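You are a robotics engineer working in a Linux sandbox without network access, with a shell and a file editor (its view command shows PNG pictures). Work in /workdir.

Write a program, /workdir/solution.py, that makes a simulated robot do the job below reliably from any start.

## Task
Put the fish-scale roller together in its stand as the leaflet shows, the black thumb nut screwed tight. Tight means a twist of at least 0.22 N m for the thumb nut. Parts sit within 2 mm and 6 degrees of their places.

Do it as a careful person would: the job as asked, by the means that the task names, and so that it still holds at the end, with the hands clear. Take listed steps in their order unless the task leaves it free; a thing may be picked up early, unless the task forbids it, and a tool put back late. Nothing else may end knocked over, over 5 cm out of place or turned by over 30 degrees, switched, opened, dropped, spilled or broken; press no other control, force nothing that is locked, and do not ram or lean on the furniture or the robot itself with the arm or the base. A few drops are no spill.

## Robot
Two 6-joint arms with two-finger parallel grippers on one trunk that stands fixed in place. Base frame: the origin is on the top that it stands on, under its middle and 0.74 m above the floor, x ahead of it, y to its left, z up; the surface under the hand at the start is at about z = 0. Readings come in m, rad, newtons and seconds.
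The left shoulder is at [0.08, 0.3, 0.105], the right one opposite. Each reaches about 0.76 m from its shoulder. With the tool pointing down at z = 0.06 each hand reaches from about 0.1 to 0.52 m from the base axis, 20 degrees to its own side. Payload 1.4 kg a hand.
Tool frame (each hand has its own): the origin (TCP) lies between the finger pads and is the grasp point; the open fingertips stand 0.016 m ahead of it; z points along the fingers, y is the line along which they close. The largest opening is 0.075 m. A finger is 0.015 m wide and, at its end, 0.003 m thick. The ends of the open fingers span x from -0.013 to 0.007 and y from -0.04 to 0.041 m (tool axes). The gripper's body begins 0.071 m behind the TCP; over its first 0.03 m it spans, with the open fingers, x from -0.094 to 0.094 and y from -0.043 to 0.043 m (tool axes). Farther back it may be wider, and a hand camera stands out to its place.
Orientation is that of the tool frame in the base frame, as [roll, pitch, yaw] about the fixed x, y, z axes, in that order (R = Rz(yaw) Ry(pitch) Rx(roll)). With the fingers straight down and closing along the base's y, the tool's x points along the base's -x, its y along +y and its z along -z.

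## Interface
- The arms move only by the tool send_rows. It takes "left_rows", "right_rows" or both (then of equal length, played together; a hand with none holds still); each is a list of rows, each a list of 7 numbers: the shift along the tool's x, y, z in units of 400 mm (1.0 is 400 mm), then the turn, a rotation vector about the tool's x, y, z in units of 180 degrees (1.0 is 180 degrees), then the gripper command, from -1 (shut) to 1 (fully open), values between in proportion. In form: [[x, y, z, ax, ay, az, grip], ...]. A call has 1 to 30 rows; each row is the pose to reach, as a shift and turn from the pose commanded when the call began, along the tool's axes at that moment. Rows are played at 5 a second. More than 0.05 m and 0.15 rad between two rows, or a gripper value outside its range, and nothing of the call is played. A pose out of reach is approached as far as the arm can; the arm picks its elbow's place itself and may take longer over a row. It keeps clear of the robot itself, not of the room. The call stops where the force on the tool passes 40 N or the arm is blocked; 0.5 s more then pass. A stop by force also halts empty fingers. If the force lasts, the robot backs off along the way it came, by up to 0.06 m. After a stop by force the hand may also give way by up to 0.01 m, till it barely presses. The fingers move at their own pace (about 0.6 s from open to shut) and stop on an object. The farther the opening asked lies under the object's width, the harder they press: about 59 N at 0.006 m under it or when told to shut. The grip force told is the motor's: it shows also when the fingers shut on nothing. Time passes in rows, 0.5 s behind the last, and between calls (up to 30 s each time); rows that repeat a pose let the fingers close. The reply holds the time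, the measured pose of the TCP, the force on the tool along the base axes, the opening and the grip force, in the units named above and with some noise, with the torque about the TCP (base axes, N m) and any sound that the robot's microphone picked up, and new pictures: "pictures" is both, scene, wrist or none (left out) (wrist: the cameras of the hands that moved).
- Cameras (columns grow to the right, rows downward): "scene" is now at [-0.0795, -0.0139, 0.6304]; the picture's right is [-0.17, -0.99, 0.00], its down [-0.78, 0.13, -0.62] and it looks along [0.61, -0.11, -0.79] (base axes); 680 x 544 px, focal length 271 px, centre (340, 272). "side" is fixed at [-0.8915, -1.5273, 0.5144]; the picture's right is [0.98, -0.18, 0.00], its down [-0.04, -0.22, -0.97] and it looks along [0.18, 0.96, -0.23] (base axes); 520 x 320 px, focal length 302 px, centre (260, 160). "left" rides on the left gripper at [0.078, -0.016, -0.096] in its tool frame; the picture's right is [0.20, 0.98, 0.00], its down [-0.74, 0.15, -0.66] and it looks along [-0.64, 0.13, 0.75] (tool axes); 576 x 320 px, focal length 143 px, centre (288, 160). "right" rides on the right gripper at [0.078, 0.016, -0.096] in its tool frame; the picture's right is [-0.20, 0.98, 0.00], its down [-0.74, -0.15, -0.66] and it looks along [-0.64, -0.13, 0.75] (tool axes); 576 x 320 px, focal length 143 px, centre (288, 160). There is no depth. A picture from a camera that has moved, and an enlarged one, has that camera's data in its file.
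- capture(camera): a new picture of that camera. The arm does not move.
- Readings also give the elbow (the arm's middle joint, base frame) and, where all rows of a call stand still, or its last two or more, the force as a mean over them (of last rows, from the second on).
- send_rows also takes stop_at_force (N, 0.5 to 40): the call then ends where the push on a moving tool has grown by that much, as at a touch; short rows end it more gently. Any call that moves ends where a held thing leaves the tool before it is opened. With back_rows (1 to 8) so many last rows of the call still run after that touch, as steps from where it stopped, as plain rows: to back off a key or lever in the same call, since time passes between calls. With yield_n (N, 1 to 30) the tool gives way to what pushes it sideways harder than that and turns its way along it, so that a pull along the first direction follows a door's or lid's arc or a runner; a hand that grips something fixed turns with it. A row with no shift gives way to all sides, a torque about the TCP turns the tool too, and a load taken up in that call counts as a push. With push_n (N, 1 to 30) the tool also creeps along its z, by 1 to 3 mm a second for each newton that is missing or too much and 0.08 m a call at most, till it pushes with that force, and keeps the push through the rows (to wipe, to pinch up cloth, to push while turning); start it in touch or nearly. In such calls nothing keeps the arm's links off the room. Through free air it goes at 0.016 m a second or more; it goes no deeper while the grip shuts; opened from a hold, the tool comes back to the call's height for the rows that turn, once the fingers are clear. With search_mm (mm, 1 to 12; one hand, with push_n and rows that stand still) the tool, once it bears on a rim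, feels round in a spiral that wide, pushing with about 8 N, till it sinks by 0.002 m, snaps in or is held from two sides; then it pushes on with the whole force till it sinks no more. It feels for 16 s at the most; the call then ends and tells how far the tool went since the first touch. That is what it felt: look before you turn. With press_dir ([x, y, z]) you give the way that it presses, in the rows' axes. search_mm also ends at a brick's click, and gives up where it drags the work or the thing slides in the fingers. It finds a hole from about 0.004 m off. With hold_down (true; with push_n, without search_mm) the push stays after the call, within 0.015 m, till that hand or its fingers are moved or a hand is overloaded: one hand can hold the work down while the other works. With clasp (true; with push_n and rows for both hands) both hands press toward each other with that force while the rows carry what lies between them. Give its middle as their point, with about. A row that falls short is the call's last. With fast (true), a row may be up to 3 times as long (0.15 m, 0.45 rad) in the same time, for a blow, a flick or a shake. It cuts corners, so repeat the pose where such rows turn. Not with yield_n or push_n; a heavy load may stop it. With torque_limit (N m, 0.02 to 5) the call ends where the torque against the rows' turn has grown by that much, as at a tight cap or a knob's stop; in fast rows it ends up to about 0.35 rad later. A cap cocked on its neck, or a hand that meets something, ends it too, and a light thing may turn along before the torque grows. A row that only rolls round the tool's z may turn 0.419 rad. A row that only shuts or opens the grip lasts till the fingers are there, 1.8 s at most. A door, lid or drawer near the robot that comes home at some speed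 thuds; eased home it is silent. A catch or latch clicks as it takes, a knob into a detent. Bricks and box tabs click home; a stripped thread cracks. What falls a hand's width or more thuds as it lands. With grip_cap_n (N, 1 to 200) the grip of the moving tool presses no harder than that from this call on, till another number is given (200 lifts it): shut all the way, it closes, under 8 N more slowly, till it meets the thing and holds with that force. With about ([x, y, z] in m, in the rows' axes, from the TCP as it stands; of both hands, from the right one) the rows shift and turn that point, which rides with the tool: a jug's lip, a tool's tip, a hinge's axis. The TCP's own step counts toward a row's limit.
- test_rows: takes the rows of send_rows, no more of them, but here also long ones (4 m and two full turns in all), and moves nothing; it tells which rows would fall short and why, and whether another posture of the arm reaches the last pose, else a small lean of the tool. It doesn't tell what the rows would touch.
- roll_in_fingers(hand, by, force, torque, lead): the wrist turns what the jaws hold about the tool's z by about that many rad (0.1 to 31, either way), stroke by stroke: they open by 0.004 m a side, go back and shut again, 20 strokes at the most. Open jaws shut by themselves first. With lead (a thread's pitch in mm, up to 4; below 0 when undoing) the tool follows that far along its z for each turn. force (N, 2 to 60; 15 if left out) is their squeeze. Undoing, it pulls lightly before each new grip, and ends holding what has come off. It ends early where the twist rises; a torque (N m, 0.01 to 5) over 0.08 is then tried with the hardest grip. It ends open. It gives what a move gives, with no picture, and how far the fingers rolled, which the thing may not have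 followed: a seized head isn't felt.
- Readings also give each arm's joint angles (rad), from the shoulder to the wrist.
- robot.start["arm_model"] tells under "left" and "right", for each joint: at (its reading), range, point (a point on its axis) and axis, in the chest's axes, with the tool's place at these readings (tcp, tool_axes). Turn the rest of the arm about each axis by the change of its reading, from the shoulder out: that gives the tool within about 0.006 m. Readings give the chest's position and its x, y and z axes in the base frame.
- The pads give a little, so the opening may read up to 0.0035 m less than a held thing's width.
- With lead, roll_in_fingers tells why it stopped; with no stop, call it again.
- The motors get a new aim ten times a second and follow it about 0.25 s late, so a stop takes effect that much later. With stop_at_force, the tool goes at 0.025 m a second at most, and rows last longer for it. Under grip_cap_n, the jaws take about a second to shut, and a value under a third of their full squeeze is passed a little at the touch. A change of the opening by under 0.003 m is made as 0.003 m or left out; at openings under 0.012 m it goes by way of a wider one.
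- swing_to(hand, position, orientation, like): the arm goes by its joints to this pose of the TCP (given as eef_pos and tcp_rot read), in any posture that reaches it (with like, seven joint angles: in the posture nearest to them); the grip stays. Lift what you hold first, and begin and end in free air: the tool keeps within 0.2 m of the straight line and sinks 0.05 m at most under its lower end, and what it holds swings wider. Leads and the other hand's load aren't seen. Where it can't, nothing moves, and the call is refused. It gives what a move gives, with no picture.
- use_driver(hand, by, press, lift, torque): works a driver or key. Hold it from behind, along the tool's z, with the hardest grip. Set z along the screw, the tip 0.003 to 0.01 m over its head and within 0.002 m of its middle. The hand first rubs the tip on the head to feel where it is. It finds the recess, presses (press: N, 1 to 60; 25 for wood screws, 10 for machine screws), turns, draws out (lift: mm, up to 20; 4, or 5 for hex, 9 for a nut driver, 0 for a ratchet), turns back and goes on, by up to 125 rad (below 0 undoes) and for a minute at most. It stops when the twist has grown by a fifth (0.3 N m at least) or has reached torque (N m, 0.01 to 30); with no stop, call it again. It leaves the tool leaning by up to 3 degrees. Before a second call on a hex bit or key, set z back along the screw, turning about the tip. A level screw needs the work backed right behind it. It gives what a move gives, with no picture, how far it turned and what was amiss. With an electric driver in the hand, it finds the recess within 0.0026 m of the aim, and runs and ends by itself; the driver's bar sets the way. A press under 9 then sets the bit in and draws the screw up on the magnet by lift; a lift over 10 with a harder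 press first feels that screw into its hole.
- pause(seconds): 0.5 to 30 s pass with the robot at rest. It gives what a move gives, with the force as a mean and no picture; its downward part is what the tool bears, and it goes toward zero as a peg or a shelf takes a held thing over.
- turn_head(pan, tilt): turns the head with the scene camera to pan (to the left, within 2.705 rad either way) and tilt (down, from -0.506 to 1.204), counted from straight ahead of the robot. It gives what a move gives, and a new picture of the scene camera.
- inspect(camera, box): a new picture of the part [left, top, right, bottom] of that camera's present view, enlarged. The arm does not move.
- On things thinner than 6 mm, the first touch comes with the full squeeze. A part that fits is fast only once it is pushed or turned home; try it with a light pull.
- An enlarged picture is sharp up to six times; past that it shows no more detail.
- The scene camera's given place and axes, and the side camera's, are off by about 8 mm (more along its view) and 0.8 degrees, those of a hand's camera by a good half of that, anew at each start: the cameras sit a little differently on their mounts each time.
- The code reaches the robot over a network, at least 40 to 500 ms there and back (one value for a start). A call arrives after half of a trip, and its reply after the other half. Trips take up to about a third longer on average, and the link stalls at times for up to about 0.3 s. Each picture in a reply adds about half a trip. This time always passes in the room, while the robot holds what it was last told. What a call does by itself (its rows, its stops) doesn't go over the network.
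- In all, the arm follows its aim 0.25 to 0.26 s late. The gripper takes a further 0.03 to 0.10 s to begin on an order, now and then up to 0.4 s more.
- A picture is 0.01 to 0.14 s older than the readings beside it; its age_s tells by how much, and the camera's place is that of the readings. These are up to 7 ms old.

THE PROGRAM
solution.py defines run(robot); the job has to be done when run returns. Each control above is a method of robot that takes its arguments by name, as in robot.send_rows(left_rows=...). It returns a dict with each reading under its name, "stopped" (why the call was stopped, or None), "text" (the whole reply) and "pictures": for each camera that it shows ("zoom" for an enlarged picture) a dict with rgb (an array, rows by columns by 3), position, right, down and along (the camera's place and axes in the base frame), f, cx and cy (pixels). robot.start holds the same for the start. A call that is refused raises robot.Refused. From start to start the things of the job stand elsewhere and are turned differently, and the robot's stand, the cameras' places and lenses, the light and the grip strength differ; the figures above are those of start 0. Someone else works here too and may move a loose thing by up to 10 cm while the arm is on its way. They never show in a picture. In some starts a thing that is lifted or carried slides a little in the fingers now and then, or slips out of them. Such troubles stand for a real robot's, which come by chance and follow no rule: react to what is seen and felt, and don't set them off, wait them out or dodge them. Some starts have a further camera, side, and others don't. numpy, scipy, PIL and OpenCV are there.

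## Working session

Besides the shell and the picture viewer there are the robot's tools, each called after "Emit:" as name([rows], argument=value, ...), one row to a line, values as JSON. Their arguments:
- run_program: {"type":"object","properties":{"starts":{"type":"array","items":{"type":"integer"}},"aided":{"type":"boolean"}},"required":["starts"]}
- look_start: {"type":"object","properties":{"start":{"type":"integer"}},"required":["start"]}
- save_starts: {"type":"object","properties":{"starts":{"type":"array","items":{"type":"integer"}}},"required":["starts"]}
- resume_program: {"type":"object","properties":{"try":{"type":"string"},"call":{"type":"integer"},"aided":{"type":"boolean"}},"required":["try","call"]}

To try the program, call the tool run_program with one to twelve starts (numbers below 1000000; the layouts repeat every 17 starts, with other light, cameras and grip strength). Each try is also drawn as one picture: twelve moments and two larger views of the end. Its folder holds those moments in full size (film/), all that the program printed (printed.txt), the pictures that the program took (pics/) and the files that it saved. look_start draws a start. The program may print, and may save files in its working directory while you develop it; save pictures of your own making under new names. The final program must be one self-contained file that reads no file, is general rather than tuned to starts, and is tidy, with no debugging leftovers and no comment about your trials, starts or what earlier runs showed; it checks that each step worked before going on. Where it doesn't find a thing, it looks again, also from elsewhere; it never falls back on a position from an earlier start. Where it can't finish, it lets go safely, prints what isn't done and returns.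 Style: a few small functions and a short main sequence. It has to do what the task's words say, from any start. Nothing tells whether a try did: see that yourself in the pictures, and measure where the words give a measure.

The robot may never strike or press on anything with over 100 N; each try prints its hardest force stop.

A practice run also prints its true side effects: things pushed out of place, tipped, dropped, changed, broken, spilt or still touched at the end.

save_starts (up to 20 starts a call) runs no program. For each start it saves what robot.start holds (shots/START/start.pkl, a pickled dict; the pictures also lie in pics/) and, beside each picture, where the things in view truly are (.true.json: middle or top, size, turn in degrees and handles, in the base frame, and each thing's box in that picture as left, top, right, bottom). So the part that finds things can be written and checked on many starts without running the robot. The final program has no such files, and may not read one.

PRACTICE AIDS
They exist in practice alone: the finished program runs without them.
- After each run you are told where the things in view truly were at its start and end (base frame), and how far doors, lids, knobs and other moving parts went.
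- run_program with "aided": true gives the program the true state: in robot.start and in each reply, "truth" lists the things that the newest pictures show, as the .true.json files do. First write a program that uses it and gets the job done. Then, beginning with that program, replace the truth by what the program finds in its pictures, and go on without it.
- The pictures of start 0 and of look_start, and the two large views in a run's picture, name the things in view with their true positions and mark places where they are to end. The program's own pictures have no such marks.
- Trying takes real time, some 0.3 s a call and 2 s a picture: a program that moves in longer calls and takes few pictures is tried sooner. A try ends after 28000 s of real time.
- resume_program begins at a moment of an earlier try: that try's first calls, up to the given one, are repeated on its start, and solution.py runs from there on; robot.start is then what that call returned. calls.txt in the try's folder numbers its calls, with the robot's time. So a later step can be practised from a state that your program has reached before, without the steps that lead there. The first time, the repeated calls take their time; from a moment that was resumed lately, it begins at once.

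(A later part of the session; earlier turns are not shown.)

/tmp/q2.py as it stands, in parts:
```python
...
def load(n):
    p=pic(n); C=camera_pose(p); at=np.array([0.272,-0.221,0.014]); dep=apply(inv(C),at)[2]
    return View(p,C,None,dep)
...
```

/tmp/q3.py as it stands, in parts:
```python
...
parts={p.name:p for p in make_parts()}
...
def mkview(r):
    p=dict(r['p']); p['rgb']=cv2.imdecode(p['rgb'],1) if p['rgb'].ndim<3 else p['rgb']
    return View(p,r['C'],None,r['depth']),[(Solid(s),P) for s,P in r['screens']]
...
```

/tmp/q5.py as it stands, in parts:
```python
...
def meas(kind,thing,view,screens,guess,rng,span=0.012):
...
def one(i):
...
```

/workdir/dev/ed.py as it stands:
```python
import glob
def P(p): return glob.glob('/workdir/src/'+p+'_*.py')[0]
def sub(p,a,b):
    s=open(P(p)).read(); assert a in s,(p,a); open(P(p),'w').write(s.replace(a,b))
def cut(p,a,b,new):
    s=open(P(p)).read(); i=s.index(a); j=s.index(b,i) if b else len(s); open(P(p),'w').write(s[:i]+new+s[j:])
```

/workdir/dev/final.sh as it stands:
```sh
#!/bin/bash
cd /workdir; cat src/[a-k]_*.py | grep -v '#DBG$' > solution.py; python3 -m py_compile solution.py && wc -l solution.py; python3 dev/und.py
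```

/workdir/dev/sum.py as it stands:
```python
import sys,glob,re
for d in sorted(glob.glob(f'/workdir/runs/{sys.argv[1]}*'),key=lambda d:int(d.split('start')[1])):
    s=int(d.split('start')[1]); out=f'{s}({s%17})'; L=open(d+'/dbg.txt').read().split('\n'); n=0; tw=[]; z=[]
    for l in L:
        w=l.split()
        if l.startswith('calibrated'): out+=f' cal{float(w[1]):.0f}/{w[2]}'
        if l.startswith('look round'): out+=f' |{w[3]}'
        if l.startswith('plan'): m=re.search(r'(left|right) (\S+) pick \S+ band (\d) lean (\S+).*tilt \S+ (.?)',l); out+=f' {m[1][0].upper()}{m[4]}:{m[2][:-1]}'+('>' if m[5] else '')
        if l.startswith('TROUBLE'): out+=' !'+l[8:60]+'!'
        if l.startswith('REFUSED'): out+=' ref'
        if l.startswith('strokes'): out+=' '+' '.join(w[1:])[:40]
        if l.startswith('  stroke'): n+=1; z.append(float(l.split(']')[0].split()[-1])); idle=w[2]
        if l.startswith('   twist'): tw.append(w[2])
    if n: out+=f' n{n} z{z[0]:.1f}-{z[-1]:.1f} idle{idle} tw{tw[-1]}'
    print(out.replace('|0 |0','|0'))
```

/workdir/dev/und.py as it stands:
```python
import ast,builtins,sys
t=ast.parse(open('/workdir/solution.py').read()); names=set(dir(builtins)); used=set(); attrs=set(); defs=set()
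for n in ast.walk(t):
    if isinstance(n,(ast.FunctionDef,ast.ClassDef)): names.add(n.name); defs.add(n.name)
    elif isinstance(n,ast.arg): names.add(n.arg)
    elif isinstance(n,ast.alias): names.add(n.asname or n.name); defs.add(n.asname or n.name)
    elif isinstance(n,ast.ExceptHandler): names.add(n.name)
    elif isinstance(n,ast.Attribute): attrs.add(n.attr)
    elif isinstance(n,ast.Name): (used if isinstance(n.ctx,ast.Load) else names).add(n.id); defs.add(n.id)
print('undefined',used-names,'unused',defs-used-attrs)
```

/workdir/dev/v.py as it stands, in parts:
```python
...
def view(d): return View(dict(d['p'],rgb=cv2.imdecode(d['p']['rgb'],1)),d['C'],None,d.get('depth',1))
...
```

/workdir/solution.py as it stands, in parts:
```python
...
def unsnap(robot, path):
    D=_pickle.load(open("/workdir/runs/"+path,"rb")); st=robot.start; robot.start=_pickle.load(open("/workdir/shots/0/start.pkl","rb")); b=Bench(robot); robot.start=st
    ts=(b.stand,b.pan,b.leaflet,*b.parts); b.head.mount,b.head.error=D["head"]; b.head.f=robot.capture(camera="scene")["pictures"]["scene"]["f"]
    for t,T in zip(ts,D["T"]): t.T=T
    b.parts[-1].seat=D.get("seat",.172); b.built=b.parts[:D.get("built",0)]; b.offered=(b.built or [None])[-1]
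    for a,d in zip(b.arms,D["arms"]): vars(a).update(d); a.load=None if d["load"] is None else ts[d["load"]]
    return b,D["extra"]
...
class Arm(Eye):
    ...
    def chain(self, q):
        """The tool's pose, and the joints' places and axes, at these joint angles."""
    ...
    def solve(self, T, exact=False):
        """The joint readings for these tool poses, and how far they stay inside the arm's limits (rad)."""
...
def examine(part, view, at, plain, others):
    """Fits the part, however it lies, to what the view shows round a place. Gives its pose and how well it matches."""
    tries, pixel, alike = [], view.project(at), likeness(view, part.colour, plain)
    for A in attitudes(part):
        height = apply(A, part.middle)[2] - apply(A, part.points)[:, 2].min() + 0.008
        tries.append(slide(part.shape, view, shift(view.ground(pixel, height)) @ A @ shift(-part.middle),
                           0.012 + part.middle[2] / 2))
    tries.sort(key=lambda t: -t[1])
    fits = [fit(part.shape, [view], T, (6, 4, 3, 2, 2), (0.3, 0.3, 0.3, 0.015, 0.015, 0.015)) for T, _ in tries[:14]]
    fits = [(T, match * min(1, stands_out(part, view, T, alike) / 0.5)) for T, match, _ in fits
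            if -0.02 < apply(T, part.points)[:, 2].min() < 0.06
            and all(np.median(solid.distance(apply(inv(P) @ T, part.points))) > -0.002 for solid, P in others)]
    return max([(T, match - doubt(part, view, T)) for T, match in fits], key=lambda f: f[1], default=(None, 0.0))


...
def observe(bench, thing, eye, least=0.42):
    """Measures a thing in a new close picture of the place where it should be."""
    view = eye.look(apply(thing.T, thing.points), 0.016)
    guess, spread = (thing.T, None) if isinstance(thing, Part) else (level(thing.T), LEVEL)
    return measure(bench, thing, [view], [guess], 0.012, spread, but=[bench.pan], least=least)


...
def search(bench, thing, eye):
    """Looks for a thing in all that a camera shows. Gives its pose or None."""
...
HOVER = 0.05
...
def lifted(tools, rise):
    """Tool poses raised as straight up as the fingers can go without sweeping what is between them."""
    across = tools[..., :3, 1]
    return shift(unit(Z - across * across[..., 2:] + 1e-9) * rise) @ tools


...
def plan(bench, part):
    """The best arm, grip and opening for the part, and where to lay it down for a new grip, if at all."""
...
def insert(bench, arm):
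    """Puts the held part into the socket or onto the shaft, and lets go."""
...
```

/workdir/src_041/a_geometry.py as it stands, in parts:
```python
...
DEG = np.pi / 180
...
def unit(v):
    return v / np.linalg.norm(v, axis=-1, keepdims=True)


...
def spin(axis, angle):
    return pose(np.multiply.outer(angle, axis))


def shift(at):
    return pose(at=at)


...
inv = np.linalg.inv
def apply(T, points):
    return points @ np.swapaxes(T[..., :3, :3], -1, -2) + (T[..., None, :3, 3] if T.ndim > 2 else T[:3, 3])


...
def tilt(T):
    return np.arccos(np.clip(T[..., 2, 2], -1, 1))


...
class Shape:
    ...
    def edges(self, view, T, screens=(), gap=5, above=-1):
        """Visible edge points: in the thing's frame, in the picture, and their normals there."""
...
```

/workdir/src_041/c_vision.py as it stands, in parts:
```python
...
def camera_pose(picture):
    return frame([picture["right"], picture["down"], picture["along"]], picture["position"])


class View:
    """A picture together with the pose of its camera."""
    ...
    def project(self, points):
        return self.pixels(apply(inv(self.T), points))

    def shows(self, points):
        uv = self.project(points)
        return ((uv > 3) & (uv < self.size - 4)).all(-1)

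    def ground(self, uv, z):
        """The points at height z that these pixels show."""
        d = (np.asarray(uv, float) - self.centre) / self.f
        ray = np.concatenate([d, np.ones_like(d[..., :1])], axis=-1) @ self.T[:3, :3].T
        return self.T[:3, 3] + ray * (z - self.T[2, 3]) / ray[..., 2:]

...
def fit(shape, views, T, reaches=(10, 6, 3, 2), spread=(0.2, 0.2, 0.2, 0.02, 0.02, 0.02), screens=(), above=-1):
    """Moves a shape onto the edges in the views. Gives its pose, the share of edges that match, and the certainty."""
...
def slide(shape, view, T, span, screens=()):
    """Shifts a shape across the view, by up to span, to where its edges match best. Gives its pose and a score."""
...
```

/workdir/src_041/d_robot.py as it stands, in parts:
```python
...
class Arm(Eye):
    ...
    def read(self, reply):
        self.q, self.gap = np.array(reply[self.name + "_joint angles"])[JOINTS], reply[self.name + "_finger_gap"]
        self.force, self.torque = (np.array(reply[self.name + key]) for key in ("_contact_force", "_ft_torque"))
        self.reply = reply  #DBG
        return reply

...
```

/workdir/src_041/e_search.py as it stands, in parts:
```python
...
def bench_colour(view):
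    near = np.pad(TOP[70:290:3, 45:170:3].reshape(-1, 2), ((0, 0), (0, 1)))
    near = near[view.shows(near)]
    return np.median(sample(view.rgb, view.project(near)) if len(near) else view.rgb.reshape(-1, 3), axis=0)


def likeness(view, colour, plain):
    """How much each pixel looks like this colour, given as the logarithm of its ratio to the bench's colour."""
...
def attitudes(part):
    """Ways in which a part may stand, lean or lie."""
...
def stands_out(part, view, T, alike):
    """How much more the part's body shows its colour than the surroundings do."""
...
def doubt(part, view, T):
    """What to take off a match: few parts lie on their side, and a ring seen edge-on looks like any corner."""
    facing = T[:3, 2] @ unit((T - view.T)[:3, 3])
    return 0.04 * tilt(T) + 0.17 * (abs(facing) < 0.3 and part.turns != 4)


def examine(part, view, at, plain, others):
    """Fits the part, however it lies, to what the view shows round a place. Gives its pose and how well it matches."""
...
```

```bash
cd /workdir; n=$(grep -n "plan thumb nut" runs/042_start211/dbg.txt | head -1 | cut -d: -f1); sed -n "$((n-4)),$((n+32))p" runs/042_start211/dbg.txt | grep -v "rest" | cut -c1-170; cd dev; python3 sum.py 042 | cut -c1-260; grep -h "look round" ../runs/042_start21[78]/dbg.txt | cut -c1-50
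```

```text
  measure thumb nut scene 0.85 0.99 [-0.1  0.   1.2  0.4 -0.3 -0.3] #164 t1250
look round 1113.8 6 [222. 310.   0.] [600. 194.  10.] [330. -92.  -2.] [ 274. -217.    7.]
plan thumb nut right 2.59 pick 0.44 band 0 lean 0 open 0.058 tilt 24 [343. -82.   8.]
  measure thumb nut right 0.63 0.99 [-0.7 -0.6  0.3 -0.5 -5.  -2.9] #165 t1272
   ease [-3.  1. -3.  1. -0. -2.] [3.  2.  1.1] [-2.   0.3 -1. ]
  measure thumb nut right 0.63 0.99 [ 0.3 -0.2 -0.2  0.8  0.2  0.1] #166 t1276
   ease [-3. -2. -0.  1. -2.  1.] [2.  1.2 0.4] [-0.5  0.  -0.7]
  measure thumb nut right 0.66 0.99 [-1.6 -0.4  0.8 -0.5 -0.7 -0.4] #167 t1279
   ease [-1. -0. -3.  0. -2. -4.] [1.1 0.5 0.2] [-1.  -0.7 -1. ]
  measure thumb nut right 0.65 0.99 [-0.8 -0.2  0.9  0.4 -0.3  0.6] #168 t1282
  gripped 0.0332 [-0.6 -0.4 -0.2] 35.8
   ease [-2. -2. -3. -0. -1. -1.] [ 0.9  0.8 -0.3] [ 0.9  1.4 -0.3]
  measure thumb nut right 0.83 0.95 [ 1.9  0.4 -0.7 -0.3  0.9 -0.5] #169 t1291
   ease [-1. -1. -1. -3. -0. -3.] [0.  0.8 0.5] [-1.1 -1.1 -1.2]
   ease [-0.  3. -3. -4. -3. -3.] [ 0.3 -0.4  1.6] [-2.  -1.2  0.1]
   ease [-1. -0. -5. -1. -0. -3.] [-0.3  0.4 -0.4] [ 1.2  0.1 -0.7]
  measure stand scene 1.00 0.60 [ 0.  0. -0.  0. -0.  0.] #170 t1319
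  measure leaflet scene 0.65 1.00 [ 0.2 -0.   0.  -0.1 -0.  10.3] #171 t1320
  measure pan scene 0.82 1.00 [-0.1 -0.   0.  -0.  -0.1 -1.6] #172 t1321
  measure thumb nut scene 0.81 0.99 [-0.4  0.9  0.2 -2.8  2.   3.7] #173 t1322
look round 1202.9 6 [222. 310.   0.] [600. 194.  10.] [330. -92.  -2.] [343. -83.   8.]
plan thumb nut left 0.93 pick 0.50 band 1 lean 20 open 0.058 tilt 0 
  measure thumb nut left 0.65 0.99 [-0.6  0.1 -0.   0.3  0.3  3.6] #174 t1330
   ease [-1. -2. -2.  1. -4. -1.] [-0.7 -1.5  0.2] [-4.4  5.3 -2.8]
  measure thumb nut left 0.68 0.99 [ 0.2 -0.2  0.1  0.4  0.5 -0.4] #175 t1333
   ease [ 2. -1. -4. -1. -2.  1.] [-0.6  0.3 -0.4] [-3.5  3.3 -1.6]
  measure thumb nut left 0.74 0.99 [-0.4 -0.1 -2.7  0.1 -0.1 -0.3] #176 t1337
  gripped 0.0324 [ 0.1  1.1 -0.2] 36.0
   ease [-0.  1. -5.  2. -1. -3.] [-1.1 -0.9  0.5] [ 0.8 -2.5  1.4]
  measure thumb nut left 0.93 0.92 [ 0.2 -0.2  2.8 -0.  -0.8  0.8] #177 t1345
  measure thumb nut left 0.94 0.93 [ 0.   0.1  0.1  0.   0.  -0. ] #178 t1353
  measure stand left 0.77 0.96 [ 0.  -0.4 -0.2  0.7 -0.2  0. ] #179 t1355 #180 t1355
  line up [-0.34  0.45  0.    4.28 -1.24 12.2 ] [ 2.1 -2.6  3.3]
   ease [ 1. -0. -4.  2.  1. -1.] [ 0.3 -0.4  0.2] [-0.3 -0.9 -2.1]
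  measure thumb nut left 0.92 0.93 [-0.   0.  -0.1 -0.  -0.   0. ] #181 t1360
211(7) |0 cal0/17 |0 R120:3.3> |0 R70:0.6 |1 L40:1.5 |2 L20:1.3 |3 L25:0.6 |4 L25:0.8 |5 L25:0.5 |6 R0:2.5> |6 L20:0.9 |7 left 17 22 n26 z172.3-164.9 idle0.08 tw0.42
216(12) |0 cal0/17 |0 R60:0.6 |1 R45:0.9 |2 R35:1.0 |3 L25:0.4 |4 L25:0.7 |5 L20:0.4 |6 L20:0.4 |7 left 14 31 n19 z172.0-164.7 idle0.04 tw0.4
217(13) |0 !the stand has moved! |0 cal0/17 |0 R60:0.5 |1 L45:1.0 |2 R30:1.1 |3 L20:0.3 |4 R-30:9.8> |4 R30:0.9 |5 R25:0.5 |6 L20:0.5 |7 left 17 30 n19 z171.8-164.9 idle0.04 tw0.43
218(14) |0 !the stand has moved! |0 cal0/17 |0 L60:0.5 |1 L45:1.1 |2 R35:0.9 |3 L40:0.2 |4 R40:1.2 |5 L25:0.7 |6 L20:0.4 |7 left 26 30 n19 z172.7-165.6 idle0.0 tw0.4
219(15) |0 cal0/17 |0 R60:0.6 |1 L45:1.0 |2 L35:1.0 |3 R40:0.5 |4 R35:2.7 |5 R35:0.6 |6 L20:0.4 |7 left 20 29 n20 z171.7-164.5 idle0.08 tw0.43
220(16) |0 cal0/17 |0 R110:4.2> !stopped in row 6 (right hand): the held thing left t! |0 R60:0.7 R70:0.8 |1 L45:1.0 |2 R35:0.9 |3 L25:0.4 |4 L25:0.9 |5 R30:0.6 |6 L25:1.5 ref !the arm cannot go that way! |6 R30:1.6 |7 left 17 31 n19 z172.3-165.4 idle0.05 tw0.
228(7) |0 cal0/17 |0 R120:2.7> |0 R70:1.3 |1 L40:1.5 |2 L20:1.1 |3 L25:0.6 |4 L25:0.9 L30:0.8 ref !the arm cannot go that way! |4 L30:1.5 |5 L25:0.5 |6 R35:2.4> |6 L20:0.7 |7 left 20 24 n24 z171.7-165.0 idle0.03 tw0.44
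245(7) |0 cal0/17 |0 R120:3.0> |0 R70:1.0 |1 L40:1.8 |2 L20:1.2 |3 L25:0.6 |4 L30:0.8 |5 L30:0.5 |6 R20:2.3> |6 L20:0.6 |7 left 17 22 n26 z172.2-164.9 idle0.05 tw0.39
look round 13.1 0 [232. 151. -14.] [591. 189.   0.
look round 47.6 0 [242.  83. -14.] [591. 189.   0.
look round 220.5 0 [243.  98.  -0.] [606. 203.   0
look round 220.5 0 [243.  98.   0.] [605. 201.   7
look round 343.8 1 [243.  98.  -0.] [604. 201.   8
look round 431.1 2 [243.  98.  -0.] [604. 202.   8
look round 527.0 3 [243.  98.  -0.] [604. 202.   8
look round 606.3 4 [243.  98.  -0.] [604. 202.   8
look round 699.1 4 [243.  98.  -0.] [604. 202.   8
look round 802.2 5 [243.  98.  -0.] [604. 202.   8
look round 873.3 6 [243.  98.  -0.] [604. 202.   8
look round 957.4 7 [243.  98.  -0.] [604. 202.   8
look round 13.1 0 [219. 136.   8.] [616. 236.   0.
look round 74.2 0 [284. 133.   7.] [616. 236.   0.
look round 269.2 0 [299. 148.  -0.] [624. 251.   0
look round 269.2 0 [299. 148.  -0.] [621. 250.   7
look round 414.4 1 [299. 148.  -0.] [621. 250.   7
look round 519.5 2 [299. 148.  -0.] [621. 250.   7
look round 619.1 3 [299. 148.  -0.] [621. 250.   7
look round 712.6 4 [299. 148.  -0.] [621. 250.   7
look round 798.5 5 [299. 148.  -0.] [621. 250.   7
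look round 870.8 6 [299. 148.  -0.] [621. 250.   7
look round 953.1 7 [299. 148.  -0.] [621. 250.   7
```

```bash
cd /workdir; n=$(grep -n "capture" runs/041_start211/calls.txt | awk -F'[: ]+' '$3>1000 || $4>1000' | head -3); echo "$n"; grep -n capture runs/041_start211/calls.txt | head -14 | tr '\n' ';'; for n in 678_zoom 684_zoom 723_zoom 729_zoom; do cat runs/041_start211/pics/$n.json; echo; done
```

```text
9:9 15.2 s capture
11:11 16.5 s capture
12:12 28.9 s capture
9:9 15.2 s capture;11:11 16.5 s capture;12:12 28.9 s capture;14:14 34.5 s capture;114:114 233.7 s capture;115:115 245.8 s capture;117:117 251.3 s capture;130:130 278.4 s capture;132:132 280.0 s capture;134:134 281.2 s capture;136:136 282.7 s capture;138:138 284.1 s capture;140:140 285.6 s capture;151:151 316.9 s capture;{"position": [0.2622, -0.2286, 0.2086], "right": [0.9085, 0.4125, 0.0657], "down": [0.4084, -0.9103, 0.0674], "along": [0.0876, -0.0345, -0.9956], "f": 856.1, "cx": 264.0, "cy": 253.0, "age_s": 0.022}
{"position": [0.2644, -0.2398, 0.2097], "right": [0.8698, 0.4899, 0.0572], "down": [0.4908, -0.8713, -0.0009], "along": [0.0494, 0.0288, -0.9984], "f": 856.1, "cx": 246.0, "cy": 217.0, "age_s": 0.038}
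{"position": [0.2627, -0.2279, 0.2072], "right": [0.907, 0.4179, 0.0518], "down": [0.4144, -0.9077, 0.0656], "along": [0.0744, -0.0381, -0.9965], "f": 845.5, "cx": 252.4, "cy": 243.0, "age_s": 0.043}
{"position": [0.2704, -0.2327, 0.2113], "right": [0.8719, 0.4892, 0.0182], "down": [0.4892, -0.8721, 0.008], "along": [0.0198, 0.0019, -0.9998], "f": 856.1, "cx": 258.0, "cy": 211.0, "age_s": 0.03}
```

```bash
cd /workdir; awk '$2>1130 && $2<1330' runs/041_start211/calls.txt | awk '{printf "%s:%s:%s ", $1,int($2),substr($4,1,4)}'; echo; cat > /tmp/q6.py <<'EOF'
exec(open('/tmp/q5.py').read().split("def one(i)")[0])
np.set_printoptions(precision=3,suppress=True,linewidth=200)
from PIL import Image
import re
d='/workdir/runs/041_start211/pics/'; nut=parts['thumb nut']
def pic(n):
    p=json.load(open(d+n+'.json')); p['rgb']=np.array(Image.open(d+n+'.png').convert('RGB')); return p
def rec(n):
    p=pic(n); C=camera_pose(p); return dict(p=p,C=C,depth=apply(inv(C),np.array([0.272,-0.221,0.014]))[2],screens=[],name='thumb nut',run='211',n=n)
full=View(pic('716_scene'),camera_pose(pic('716_scene'))); plain=bench_colour(full)
v=mkview(rec('717_zoom'))[0]
rng=np.random.default_rng(0)
for k in range(5):
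    H,m=examine(nut,v,np.array([0.274,-0.219,0.02])+rng.normal(size=3)*(0.002,0.002,0),plain,[])
    print('head',round(m,2),apply(H,nut.middle),H[:3,2])
    T=shift(Z*0.008)@H
    for n in ('723_zoom','729_zoom'):
        T,m=meas(0,nut,mkview(rec(n))[0],[],T,rng); print('   ',n,round(m,2),apply(T,nut.middle),T[:3,2])
EOF
python3 /tmp/q6.py
```

```text
600:1132:send 601:1132:insp 602:1133:insp 603:1134:test 604:1139:send 605:1139:test 606:1144:send 607:1144:insp 608:1145:test 609:1147:send 610:1147:test 611:1153:send 612:1153:insp 613:1154:test 614:1156:send 615:1159:paus 616:1160:swin 617:1160:insp 618:1161:insp 619:1161:insp 620:1162:insp 621:1174:test 622:1176:send 623:1177:test 624:1179:send 625:1182:paus 626:1182:insp 627:1197:test 628:1199:send 629:1199:test 630:1200:send 631:1203:paus 632:1203:insp 633:1204:capt 634:1204:insp 635:1205:insp 636:1206:insp 637:1207:insp 638:1208:insp 639:1209:insp 640:1210:insp 641:1211:insp 642:1212:insp 643:1213:insp 644:1214:insp 645:1214:insp 646:1215:test 647:1217:send 648:1218:test 649:1220:send 650:1220:test 651:1222:send 652:1223:test 653:1225:send 654:1225:test 655:1230:send 656:1231:test 657:1234:send 658:1236:paus 659:1237:swin 660:1237:insp 661:1238:insp 662:1239:insp 663:1239:capt 664:1240:insp 665:1252:test 666:1254:send 667:1254:test 668:1257:send 669:1259:paus 670:1259:insp 671:1271:test 672:1273:send 673:1273:test 674:1274:send 675:1276:paus 676:1277:insp 677:1277:capt 678:1278:insp 679:1279:insp 680:1280:insp 681:1281:insp 682:1282:insp 683:1283:insp 684:1284:insp 685:1285:insp 686:1286:insp 687:1286:insp 688:1287:test 689:1289:send 690:1290:test 691:1292:send 692:1292:test 693:1294:send 694:1294:test 695:1297:send 696:1297:test 697:1302:send 698:1302:test 699:1305:send 700:1307:paus 701:1309:swin 702:1309:insp 703:1310:insp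 704:1310:insp 705:1311:capt 706:1312:insp 707:1313:insp 708:1314:insp 709:1314:insp 710:1315:insp 711:1316:insp 712:1317:insp 713:1318:insp 714:1319:insp 715:1319:insp 716:1320:test 717:1323:send 718:1324:test 719:1327:send 720:1329:paus 721:1329:capt 
head 0.85 [ 0.273 -0.218  0.02 ] [ 0.016 -0.403  0.915]
    723_zoom 0.59 [ 0.273 -0.217  0.029] [ 0.106 -0.427  0.898]
    729_zoom 0.56 [ 0.274 -0.217  0.031] [ 0.108 -0.422  0.9  ]
head 0.84 [ 0.273 -0.218  0.02 ] [ 0.016 -0.403  0.915]
    723_zoom 0.58 [ 0.273 -0.217  0.029] [ 0.105 -0.426  0.898]
    729_zoom 0.57 [ 0.274 -0.217  0.031] [ 0.108 -0.422  0.9  ]
head 0.84 [ 0.273 -0.218  0.02 ] [ 0.016 -0.403  0.915]
    723_zoom 0.58 [ 0.273 -0.217  0.029] [ 0.105 -0.426  0.898]
    729_zoom 0.57 [ 0.274 -0.217  0.031] [ 0.107 -0.422  0.9  ]
head 0.87 [ 0.274 -0.218  0.02 ] [ 0.015 -0.403  0.915]
    723_zoom 0.58 [ 0.273 -0.217  0.029] [ 0.105 -0.427  0.898]
    729_zoom 0.57 [ 0.274 -0.217  0.031] [ 0.107 -0.422  0.9  ]
head 0.84 [ 0.273 -0.218  0.02 ] [ 0.016 -0.403  0.915]
    723_zoom 0.58 [ 0.273 -0.217  0.029] [ 0.105 -0.427  0.898]
    729_zoom 0.57 [ 0.274 -0.217  0.031] [ 0.108 -0.422  0.9  ]
```

```bash
cd /workdir; cat > /tmp/q7.py <<'EOF'
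exec(open('/tmp/q6.py').read().split("for k in range(5)")[0])
H,m=examine(nut,v,np.array([0.274,-0.219,0.02]),plain,[])
def job(a):
    n,dz,rot=a; w=mkview(rec(n))[0]; out=[]
    c=apply(H,nut.middle); G=shift(w.ground(w.size/2,0.029+dz))@spin(Y,rot*DEG)@shift(-c)@H
    for kind in range(4):
        T,m=meas(kind,nut,w,[],G,None); out.append(f"{m:.2f} {tilt(inv(G)@T)/DEG:3.0f} {apply(T,nut.middle)[2]*1000:3.0f}")
    return f"{n} {dz:6.3f} {rot} | "+" | ".join(out)
if __name__=='__main__':
    print(*Pool().map(job,[(n,dz,rot) for n in ('678_zoom','723_zoom','729_zoom') for dz in (-0.025,-0.02,-0.015,-0.01,0,0.01,0.015,0.02) for rot in (4,)]),sep='\n')
EOF
python3 /tmp/q7.py; grep -A4 calibrated runs/042_start211/dbg.txt | cut -c1-200
```

```text
678_zoom -0.025 4 | 0.23   1   6 | 0.22   9   6 | 0.26   3  15 | 0.26   3  15
678_zoom -0.020 4 | 0.59   2  29 | 0.58   2  29 | 0.59   2  29 | 0.59   2  29
678_zoom -0.015 4 | 0.59   2  29 | 0.59   2  29 | 0.58   2  29 | 0.58   2  29
678_zoom -0.010 4 | 0.58   2  29 | 0.59   2  29 | 0.58   2  29 | 0.58   2  29
678_zoom  0.000 4 | 0.59   2  29 | 0.58   2  29 | 0.59   2  29 | 0.59   2  29
678_zoom  0.010 4 | 0.59   2  29 | 0.59   2  29 | 0.58   2  29 | 0.58   2  29
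678_zoom  0.015 4 | 0.59   2  29 | 0.59   2  29 | 0.59   2  29 | 0.58   2  29
678_zoom  0.020 4 | 0.38   4  35 | 0.56   2  29 | 0.37   4  34 | 0.58   2  29
723_zoom -0.025 4 | 0.27   4   5 | 0.29   6   6 | 0.29   6   6 | 0.28   2   5
723_zoom -0.020 4 | 0.58   2  29 | 0.59   2  29 | 0.59   2  29 | 0.58   2  29
723_zoom -0.015 4 | 0.59   2  29 | 0.59   2  29 | 0.59   2  29 | 0.58   2  29
723_zoom -0.010 4 | 0.58   2  29 | 0.59   2  29 | 0.59   2  29 | 0.58   2  29
723_zoom  0.000 4 | 0.58   2  29 | 0.59   2  29 | 0.58   2  29 | 0.58   2  29
723_zoom  0.010 4 | 0.59   2  29 | 0.59   2  29 | 0.59   2  29 | 0.58   2  29
723_zoom  0.015 4 | 0.59   2  29 | 0.59   2  29 | 0.58   2  29 | 0.58   2  29
723_zoom  0.020 4 | 0.40   5  35 | 0.59   2  29 | 0.40   2  37 | 0.59   2  29
729_zoom -0.025 4 | 0.31   1   9 | 0.31   3   8 | 0.31   3   8 | 0.29   4   8
729_zoom -0.020 4 | 0.28   2   9 | 0.31   2   9 | 0.31   2   9 | 0.29   1   9
729_zoom -0.015 4 | 0.56   2  31 | 0.56   2  31 | 0.56   2  31 | 0.56   2  31
729_zoom -0.010 4 | 0.56   2  31 | 0.57   2  31 | 0.57   2  31 | 0.57   2  31
729_zoom  0.000 4 | 0.57   2  31 | 0.56   2  31 | 0.57   2  31 | 0.57   2  31
729_zoom  0.010 4 | 0.56   2  31 | 0.57   2  31 | 0.57   2  31 | 0.57   2  31
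729_zoom  0.015 4 | 0.57   2  31 | 0.57   2  31 | 0.56   2  31 | 0.56   2  31
729_zoom  0.020 4 | 0.38   6  38 | 0.56   2  31 | 0.36   2  37 | 0.56   2  31
calibrated 0 17 [222.52 310.49   0.  ] 
[-1.81  6.    6.16 -0.21 -1.47  7.78] 
[ -9.29  -4.33  -1.55  67.6  -28.23 -14.85   3.65  -6.05   0.06  15.05   0.64  -6.27   3.52  -3.47  -1.01  -1.68  -0.63  -7.68] 
[  7.53   1.9    9.3  -97.3    1.16 -20.31 -11.74 -11.62   0.05 -19.8   -1.81   3.27  -0.67   0.93   2.03  -2.22  -3.13   5.49]
  measure stand scene 1.00 0.95 [ 0. -0.  0. -0.  0.  0.] #7 t298
```

```bash
cd /workdir; ls runs/042_start211/state*.pkl | tr '\n' ' '; cp solution.py /tmp/dbgsol.py; mkdir -p /tmp/w && cd /tmp/w && cat > /tmp/q8.py <<'EOF'
import sys,json,pickle,types; sys.path.insert(0,'/tmp')
import dbgsol as S
from dbgsol import *
from PIL import Image
S.dbg=print; S.keep=lambda *a:''
d='/workdir/runs/041_start211/pics/'
def pic(n):
    p=json.load(open(d+n+'.json')); p['rgb']=np.array(Image.open(d+n+'.png').convert('RGB')); return p
class Rob:
    Refused=KeyError; start=None; queue=[]
    def capture(s,camera): return {'pictures':{camera:pic(s.queue.pop(0))}}
    def inspect(s,camera,box):
        p=pic(s.queue.pop(0)); print('   box',box,'was f,cx,cy',p['f'],p['cx'],p['cy']); return {'pictures':{'zoom':p}}
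r=Rob(); r.queue=['716_scene']
b,_=unsnap(r,'042_start211/state1114.pkl'); nut=b.parts[-1]; arm=b.arms[1]
print('042 head pose',apply(nut.T,nut.middle)*1000,nut.T[:3,2])
nut.T=None; r.queue=['716_scene','717_zoom']
nut.T=search(b,nut,b.head); print(apply(nut.T,nut.middle)*1000,nut.T[:3,2])
a,g,o,rest=plan(b,nut); q=a.solve(lifted(nut.T@g,HOVER))[0]; print('planned read camera',(a.chain(q)[0]@a.mount)[:3].T.round(3).tolist())
for n in ('723_zoom','729_zoom'):
    e=arm.error; arm.error=e*0; arm.q=arm.solve(camera_pose(pic(n))@inv(arm.mount),True)[0]; arm.error=e; arm.gap=0.058
    r.queue=[n]; T=observe(b,nut,arm,0); print(apply(T,nut.middle)*1000,T[:3,2],tilt(inv(nut.T)@T)/DEG); nut.T=T
EOF
python3 /tmp/q8.py | grep -v "rest" | cut -c1-220
```

```text
runs/042_start211/state1023.pkl runs/042_start211/state1114.pkl runs/042_start211/state1203.pkl runs/042_start211/state1292.pkl runs/042_start211/state15.pkl runs/042_start211/state230.pkl runs/042_start211/state382.pkl runs/042_start211/state614.pkl runs/042_start211/state735.pkl runs/042_start211/state828.pkl runs/042_start211/state923.pkl 042 head pose [ 274.57 -220.58   15.82] [ 0.01 -0.41  0.91]
   box [429, 246, 543, 337] was f,cx,cy 1546.6 -535.8 155.4
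search thumb nut scene [ 267. -216.   20.] 0.73
[ 273.01 -219.31   17.93] [ 0.6  -0.8  -0.02]
plan thumb nut right 2.57 pick 0.91 band 0 lean 60 open 0.058 tilt 91 [241. 143.   7.]
planned read camera [[0.908, 0.414, 0.066], [0.41, -0.91, 0.061], [0.086, -0.028, -0.996], [0.262, -0.228, 0.205]]
   box [247, 121, 343, 174] was f,cx,cy 845.5 252.4 243.0
  measure thumb nut right 0.41 0.99 [-0.4 14.6 -1.6 -3.6 -4.   0. ] 
[ 269.63 -221.47   18.71] [ 0.6  -0.75 -0.27] 14.625228480507038
   box [245, 126, 341, 179] was f,cx,cy 856.1 258.0 211.0
  measure thumb nut right 0.38 0.99 [-1.5  3.5 16.8 -4.4 -1.1 -1.4] 
[ 268.62 -221.85   22.71] [ 0.62 -0.72 -0.33] 3.766008237608109
```

```bash
cd /workdir; dev/final.sh; cat > /tmp/q9.py <<'EOF'
exec(open('/tmp/q3.py').read().split("def one")[0])
from PIL import Image
R=pickle.load(open('/tmp/R.pkl','rb'))
seen=set(); S=[]
for r in R:
    k=(r['run'],r['name'],r['eye']=='scene',tuple((r['T'][:2,3]/0.06).round()))
    if r['name'] in sys.argv[1].split(',') and r['m']>0.55 and r['T'][2,3]<0.04 and k not in seen and (r['eye']=='scene' or r['gap']>0.04): seen.add(k); S.append(r)
def one(i):
    r=S[i]; rng=np.random.default_rng(i); view,sc=mkview(r); part=parts[r['name']]
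    plain=np.median(view.rgb.reshape(-1,3),0); at=apply(r['T'],part.middle)+rng.normal(size=3)*(.004,.004,0)
    t0=time.time()
    tries, pixel, alike = [], view.project(at), likeness(view, part.colour, plain)
    for A in attitudes(part):
        height = apply(A, part.middle)[2] - apply(A, part.points)[:, 2].min() + 0.008
        tries.append(slide(part.shape, view, shift(view.ground(pixel, height)) @ A @ shift(-part.middle), 0.012 + part.middle[2] / 2))
    tries.sort(key=lambda t: -t[1]); t1=time.time()
    out=[]
    for reach in ((6,4,3,2,2),(14,10,6,4,3,2,2)):
        row=[]
        for T0,_ in tries:
            T,m,_=fit(part.shape, [view], T0, reach, (0.3, 0.3, 0.3, 0.015, 0.015, 0.015))
            e=tilt(inv(T)@r['T'])/DEG
            row.append((m-doubt(part,view,T) if -0.02 < apply(T, part.points)[:, 2].min() < 0.06 else 0,e if part.turns else min(e,180-e),tilt(T0)/DEG))
        out.append(row)
    return np.array(out),t1-t0,time.time()-t1
if __name__=='__main__':
    O=Pool().map(one,range(len(S))); pickle.dump((S,O),open('/tmp/O_'+sys.argv[1][:4]+'.pkl','wb'))
    print(len(S),np.mean([o[1:] for o in O],0))
    for r,(o,*_) in zip(S,O):
        def b(x): x=x.reshape(-1,3); return x[x[:,0].argmax()]
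        res=[b(o[0,:14]),b(o[0]),b(o[1,:14]),b(o[1]),b(o)]
        if max(x[1] for x in res)>12: print(r['run'],r['n'],r['name'][:6],r['eye'],round(tilt(r['T'])/DEG),round(r['m'],2),' | '.join(f"{x[0]:.2f} {x[1]:3.0f}" for x in res))
EOF
time python3 /tmp/q9.py "thumb nut"
```

```text
1524 solution.py
undefined set() unused {'run', '_'}
55 [0.35256604 1.67146222]
035_start41 25 thumb  scene 96 0.74 0.69   1 | 0.82  76 | 0.80  76 | 0.80  76 | 0.82  76
035_start41 87 thumb  scene 97 0.76 0.68   1 | 0.78  77 | 0.73  77 | 0.79  77 | 0.79  77
035_start55 35 thumb  scene 0 0.62 0.61 179 | 0.64   2 | 0.61   1 | 0.65   2 | 0.65   2
035_start58 170 thumb  right 22 0.79 0.42  80 | 0.46   7 | 0.77   0 | 0.78   0 | 0.78   0
035_start65 140 thumb  left 3 0.57 0.56  11 | 0.75   2 | 0.48  17 | 0.75   2 | 0.75   2
035_start75 81 thumb  scene 24 0.89 0.70  76 | 0.84   0 | 0.70  76 | 0.86   0 | 0.86   0
035_start75 229 thumb  left 1 0.74 0.49 174 | 0.49 174 | 0.74   0 | 0.76   0 | 0.76   0
037_start108 45 thumb  scene 0 0.67 0.67 180 | 0.69   0 | 0.67 180 | 0.69   0 | 0.69   0
037_start108 148 thumb  left 0 0.84 0.41  10 | 0.85   0 | 0.48  14 | 0.86   0 | 0.86   0
037_start109 194 thumb  scene 20 0.56 0.78  20 | 0.80  20 | 0.78  20 | 0.80  20 | 0.80  20
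037_start113 152 thumb  left 1 0.77 0.46  63 | 0.80   0 | 0.43  15 | 0.79   0 | 0.80   0
037_start116 141 thumb  left 0 0.74 0.44  66 | 0.75   0 | 0.47  70 | 0.74   0 | 0.75   0
real	0m58.042s
user	1m51.156s
sys	0m0.855s
```

```bash
cd /workdir; time python3 /tmp/q9.py "scale drum,wide spacer,narrow spacer,lower stitch disc"; time python3 /tmp/q9.py handle
```

```text
203 [0.17934477 0.63080259]
035_start51 34 wide s scene 30 0.6 0.60  14 | 0.60  14 | 0.61  19 | 0.61  19 | 0.61  19
035_start51 37 lower  left 1 0.85 0.53  72 | 0.53  72 | 0.86   0 | 0.86   0 | 0.86   0
035_start58 69 lower  left 1 0.91 0.36  89 | 0.91   0 | 0.44   9 | 0.92   0 | 0.92   0
035_start59 41 lower  left 1 0.98 0.38   8 | 0.38   8 | 0.55  46 | 0.55  46 | 0.55  46
035_start65 40 lower  right 0 0.94 0.44  48 | 0.44  48 | 0.55  49 | 0.55  49 | 0.55  49
035_start75 129 lower  left 1 0.94 0.41   7 | 0.41   7 | 0.54  62 | 0.54  62 | 0.54  62
037_start104 59 lower  right 0 0.93 0.39  11 | 0.42   9 | 0.49  60 | 0.49  60 | 0.49  60
037_start109 61 lower  left 1 0.92 0.46  10 | 0.46  10 | 0.49  64 | 0.49  64 | 0.49  64
037_start112 43 lower  left 0 0.95 0.37  43 | 0.37  43 | 0.64   6 | 0.64   6 | 0.64   6
037_start114 42 lower  right 0 0.92 0.34  16 | 0.34  16 | 0.45   9 | 0.45   9 | 0.45   9
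037_start116 39 lower  right 0 0.94 0.33   6 | 0.33   6 | 0.53  47 | 0.53  47 | 0.53  47
037_start117 117 wide s right 3 0.59 0.34  38 | 0.34  38 | 0.50  89 | 0.50  89 | 0.50  89
95 [1.46079822 6.57730015]
035_start55 26 handle left 0 0.88 0.56  28 | 0.85   3 | 0.58  28 | 0.88   3 | 0.88   3
035_start58 11 handle right 98 0.93 0.56   6 | 0.56   6 | 0.68   2 | 0.70 180 | 0.70 180
035_start58 26 handle right 87 0.92 0.57 179 | 0.67   6 | 0.64   8 | 0.85   0 | 0.85   0
035_start58 57 handle right 1 0.99 0.62  59 | 0.93   2 | 0.55  59 | 0.98   2 | 0.98   2
035_start59 31 handle right 1 0.96 0.72  25 | 0.86   1 | 0.69  23 | 0.98   0 | 0.98   0
035_start71 44 handle right 0 0.86 0.71  30 | 0.71  30 | 0.72   3 | 0.74   3 | 0.74   3
035_start75 11 handle right 98 0.9 0.46 166 | 0.72 178 | 0.66   5 | 0.81   0 | 0.81   0
035_start75 18 handle scene 101 0.69 0.36  88 | 0.42  46 | 0.75  11 | 0.75  11 | 0.75  11
035_start75 91 handle scene 97 0.64 0.59  14 | 0.59  14 | 0.72   6 | 0.72   6 | 0.72   6
035_start84 48 handle left 0 0.92 0.63  16 | 0.71   4 | 0.65  17 | 0.71   3 | 0.71   4
037_start104 21 handle scene 99 0.67 0.53  17 | 0.53  17 | 0.61  18 | 0.61  18 | 0.61  18
037_start104 49 handle right 2 0.95 0.65  56 | 0.89   6 | 0.67  55 | 0.89   5 | 0.89   5
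037_start107 23 handle left 3 0.85 0.66  95 | 0.85   0 | 0.48  94 | 0.86   0 | 0.86   0
037_start109 20 handle scene 95 0.76 0.66   2 | 0.66   2 | 0.69  18 | 0.69  18 | 0.69  18
037_start113 41 handle right 3 0.85 0.20  81 | 0.81   8 | 0.27  83 | 0.88   1 | 0.88   1
037_start121 52 handle right 2 0.93 0.63  30 | 0.91   2 | 0.66  30 | 0.97   1 | 0.97   1
real	1m26.728s
user	2m45.585s
sys	0m0.580s

real	6m34.373s
user	12m31.529s
sys	0m0.833s
```

```bash
cd /workdir; cat > /tmp/q10.py <<'EOF'
exec(open('/tmp/q3.py').read().split("def one")[0])
from PIL import Image
d='/workdir/runs/041_start211/pics/'
def pic(n):
    p=json.load(open(d+n+'.json')); p['rgb']=np.array(Image.open(d+n+'.png').convert('RGB')); return p
def examine2(part, view, at, plain, others):
    tries, pixel, alike = [], view.project(at), likeness(view, part.colour, plain)
    for A in attitudes(part):
        height = apply(A, part.middle)[2] - apply(A, part.points)[:, 2].min() + 0.008
        tries.append(slide(part.shape, view, shift(view.ground(pixel, height)) @ A @ shift(-part.middle), 0.012 + part.middle[2] / 2))
    tries.sort(key=lambda t: -t[1])
    fits = [fit(part.shape, [view], T, (14,10,6, 4, 3, 2, 2), (0.3, 0.3, 0.3, 0.015, 0.015, 0.015)) for T, _ in tries[:140]]
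    fits = [(T, match * min(1, stands_out(part, view, T, alike) / 0.5)) for T, match, _ in fits
            if -0.02 < apply(T, part.points)[:, 2].min() < 0.06]
    return max([(T, match - doubt(part, view, T)) for T, match in fits], key=lambda f: f[1], default=(None, 0.0))
names=sorted((f[len(d):-4] for f in glob.glob(d+'*.png')),key=lambda n:int(n.split('_')[0]))
J=[]; full=None; last=0
for n in names:
    k=int(n.split('_')[0])
    if k<680 or k>1210: continue
    if 'zoom' not in n: full=n
    elif full and k==last+1: J.append((full,n))
    else: full=None
    last=k
def one(j):
    f=pic(j[0]); plain=bench_colour(View(f,camera_pose(f))); p=pic(j[1]); C=camera_pose(p); v=View(p,C); at=v.ground(v.size/2,0.02)
    v=View(p,C,None,apply(inv(C),at)[2]); nut=parts['thumb nut']
    a,b=examine(nut,v,at,plain,[]),examine2(nut,v,at,plain,[])
    return a[1],b[1],-1 if b[0] is None else tilt(b[0])/DEG,0 if b[0] is None else b[0][:3,2]@unit((b[0]-C)[:3,3]),0 if b[0] is None else len(nut.shape.edges(v,b[0])[0]),0 if b[0] is None else v.shows(apply(b[0],nut.points)).mean()
if __name__=='__main__':
    O=np.array(Pool().map(one,J)); print(len(J))
    for j,o in zip(J,O):
        if o[:2].max()>0.42: print(j,o.round(2).tolist())
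EOF
time python3 /tmp/q10.py
```

```text
237
('685_right', '686_zoom') [0.36, 0.56, 26.07, -0.94, 128.0, 1.0]
('716_scene', '717_zoom') [0.85, 0.85, 23.79, -0.6, 93.0, 1.0]
('775_left', '777_zoom') [0.48, 0.48, 44.26, 0.04, 66.0, 1.0]
('775_left', '778_zoom') [0.38, 0.43, 80.18, -0.04, 56.0, 1.0]
('849_left', '851_zoom') [0.48, 0.49, 44.47, 0.03, 65.0, 1.0]
('972_left', '981_zoom') [0.5, 0.49, 48.66, -0.05, 139.0, 1.0]
('1035_scene', '1039_zoom') [0.31, 0.44, 97.28, 0.32, 76.0, 1.0]
('1035_scene', '1041_zoom') [0.44, 0.37, 19.37, -0.58, 79.0, 1.0]
('1090_left', '1098_zoom') [0.52, 0.49, 48.29, -0.05, 131.0, 1.0]
('1166_right', '1167_zoom') [0.42, 0.43, 45.35, -0.06, 194.0, 1.0]
real	3m27.463s
user	6m35.902s
sys	0m0.770s
```

```bash
cd /workdir/dev; cat > e_.py <<'EOF'
from ed import *
sub('e','''    fits = [fit(part.shape, [view], T, (6, 4, 3, 2, 2), (0.3, 0.3, 0.3, 0.015, 0.015, 0.015)) for T, _ in tries[:14]]''',
'''    fits = [fit(part.shape, [view], T, (14, 10, 6, 4, 3, 2, 2), (0.3, 0.3, 0.3, 0.015, 0.015, 0.015))
            for T, _ in tries[:140]]''')
EOF
python3 e_.py; cd ..; dev/final.sh; awk 'length>120' solution.py; grep -nE "DBG|dbg|open\(|pickle|truth" solution.py; sed -n '/^def search/,/^def confirm/p' solution.py
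```

```text
1525 solution.py
undefined set() unused {'run', '_'}
def search(bench, thing, eye):
    """Looks for a thing in all that a camera shows. Gives its pose or None."""
    view = eye.look()
    if not isinstance(thing, Part):
        T, match = find_upright(thing, view)
        if thing is bench.leaflet:
            return T if match > 0.45 else None
        return measure(bench, thing, [eye.look(apply(T, thing.points), 0.02)], [T], 0.02, LEVEL)
    plain, best = bench_colour(view), (None, 0.48)
    screens = bench.screens(eye, thing, bench.stand, bench.pan) + [(solid, np.eye(4)) for solid in BODY]
    for at in blobs(thing, view, plain, screens):
        if best[1] < (0.82 if thing.turns == 4 else 0.68):
            T, match = examine(thing, eye.look(at, 0.045 + thing.middle[2] / 2), at, plain, bench.solids(thing))
            misses = sum(np.linalg.norm((at - place)[:2]) < 0.025 for place in thing.missed)
            best = max(best, (T, match - 0.1 * max(misses - 1, 0)), key=lambda f: f[1])
    return None if best[0] is None else grounded(bench, thing, best[0], eye)


def confirm(bench, thing, eye):
```

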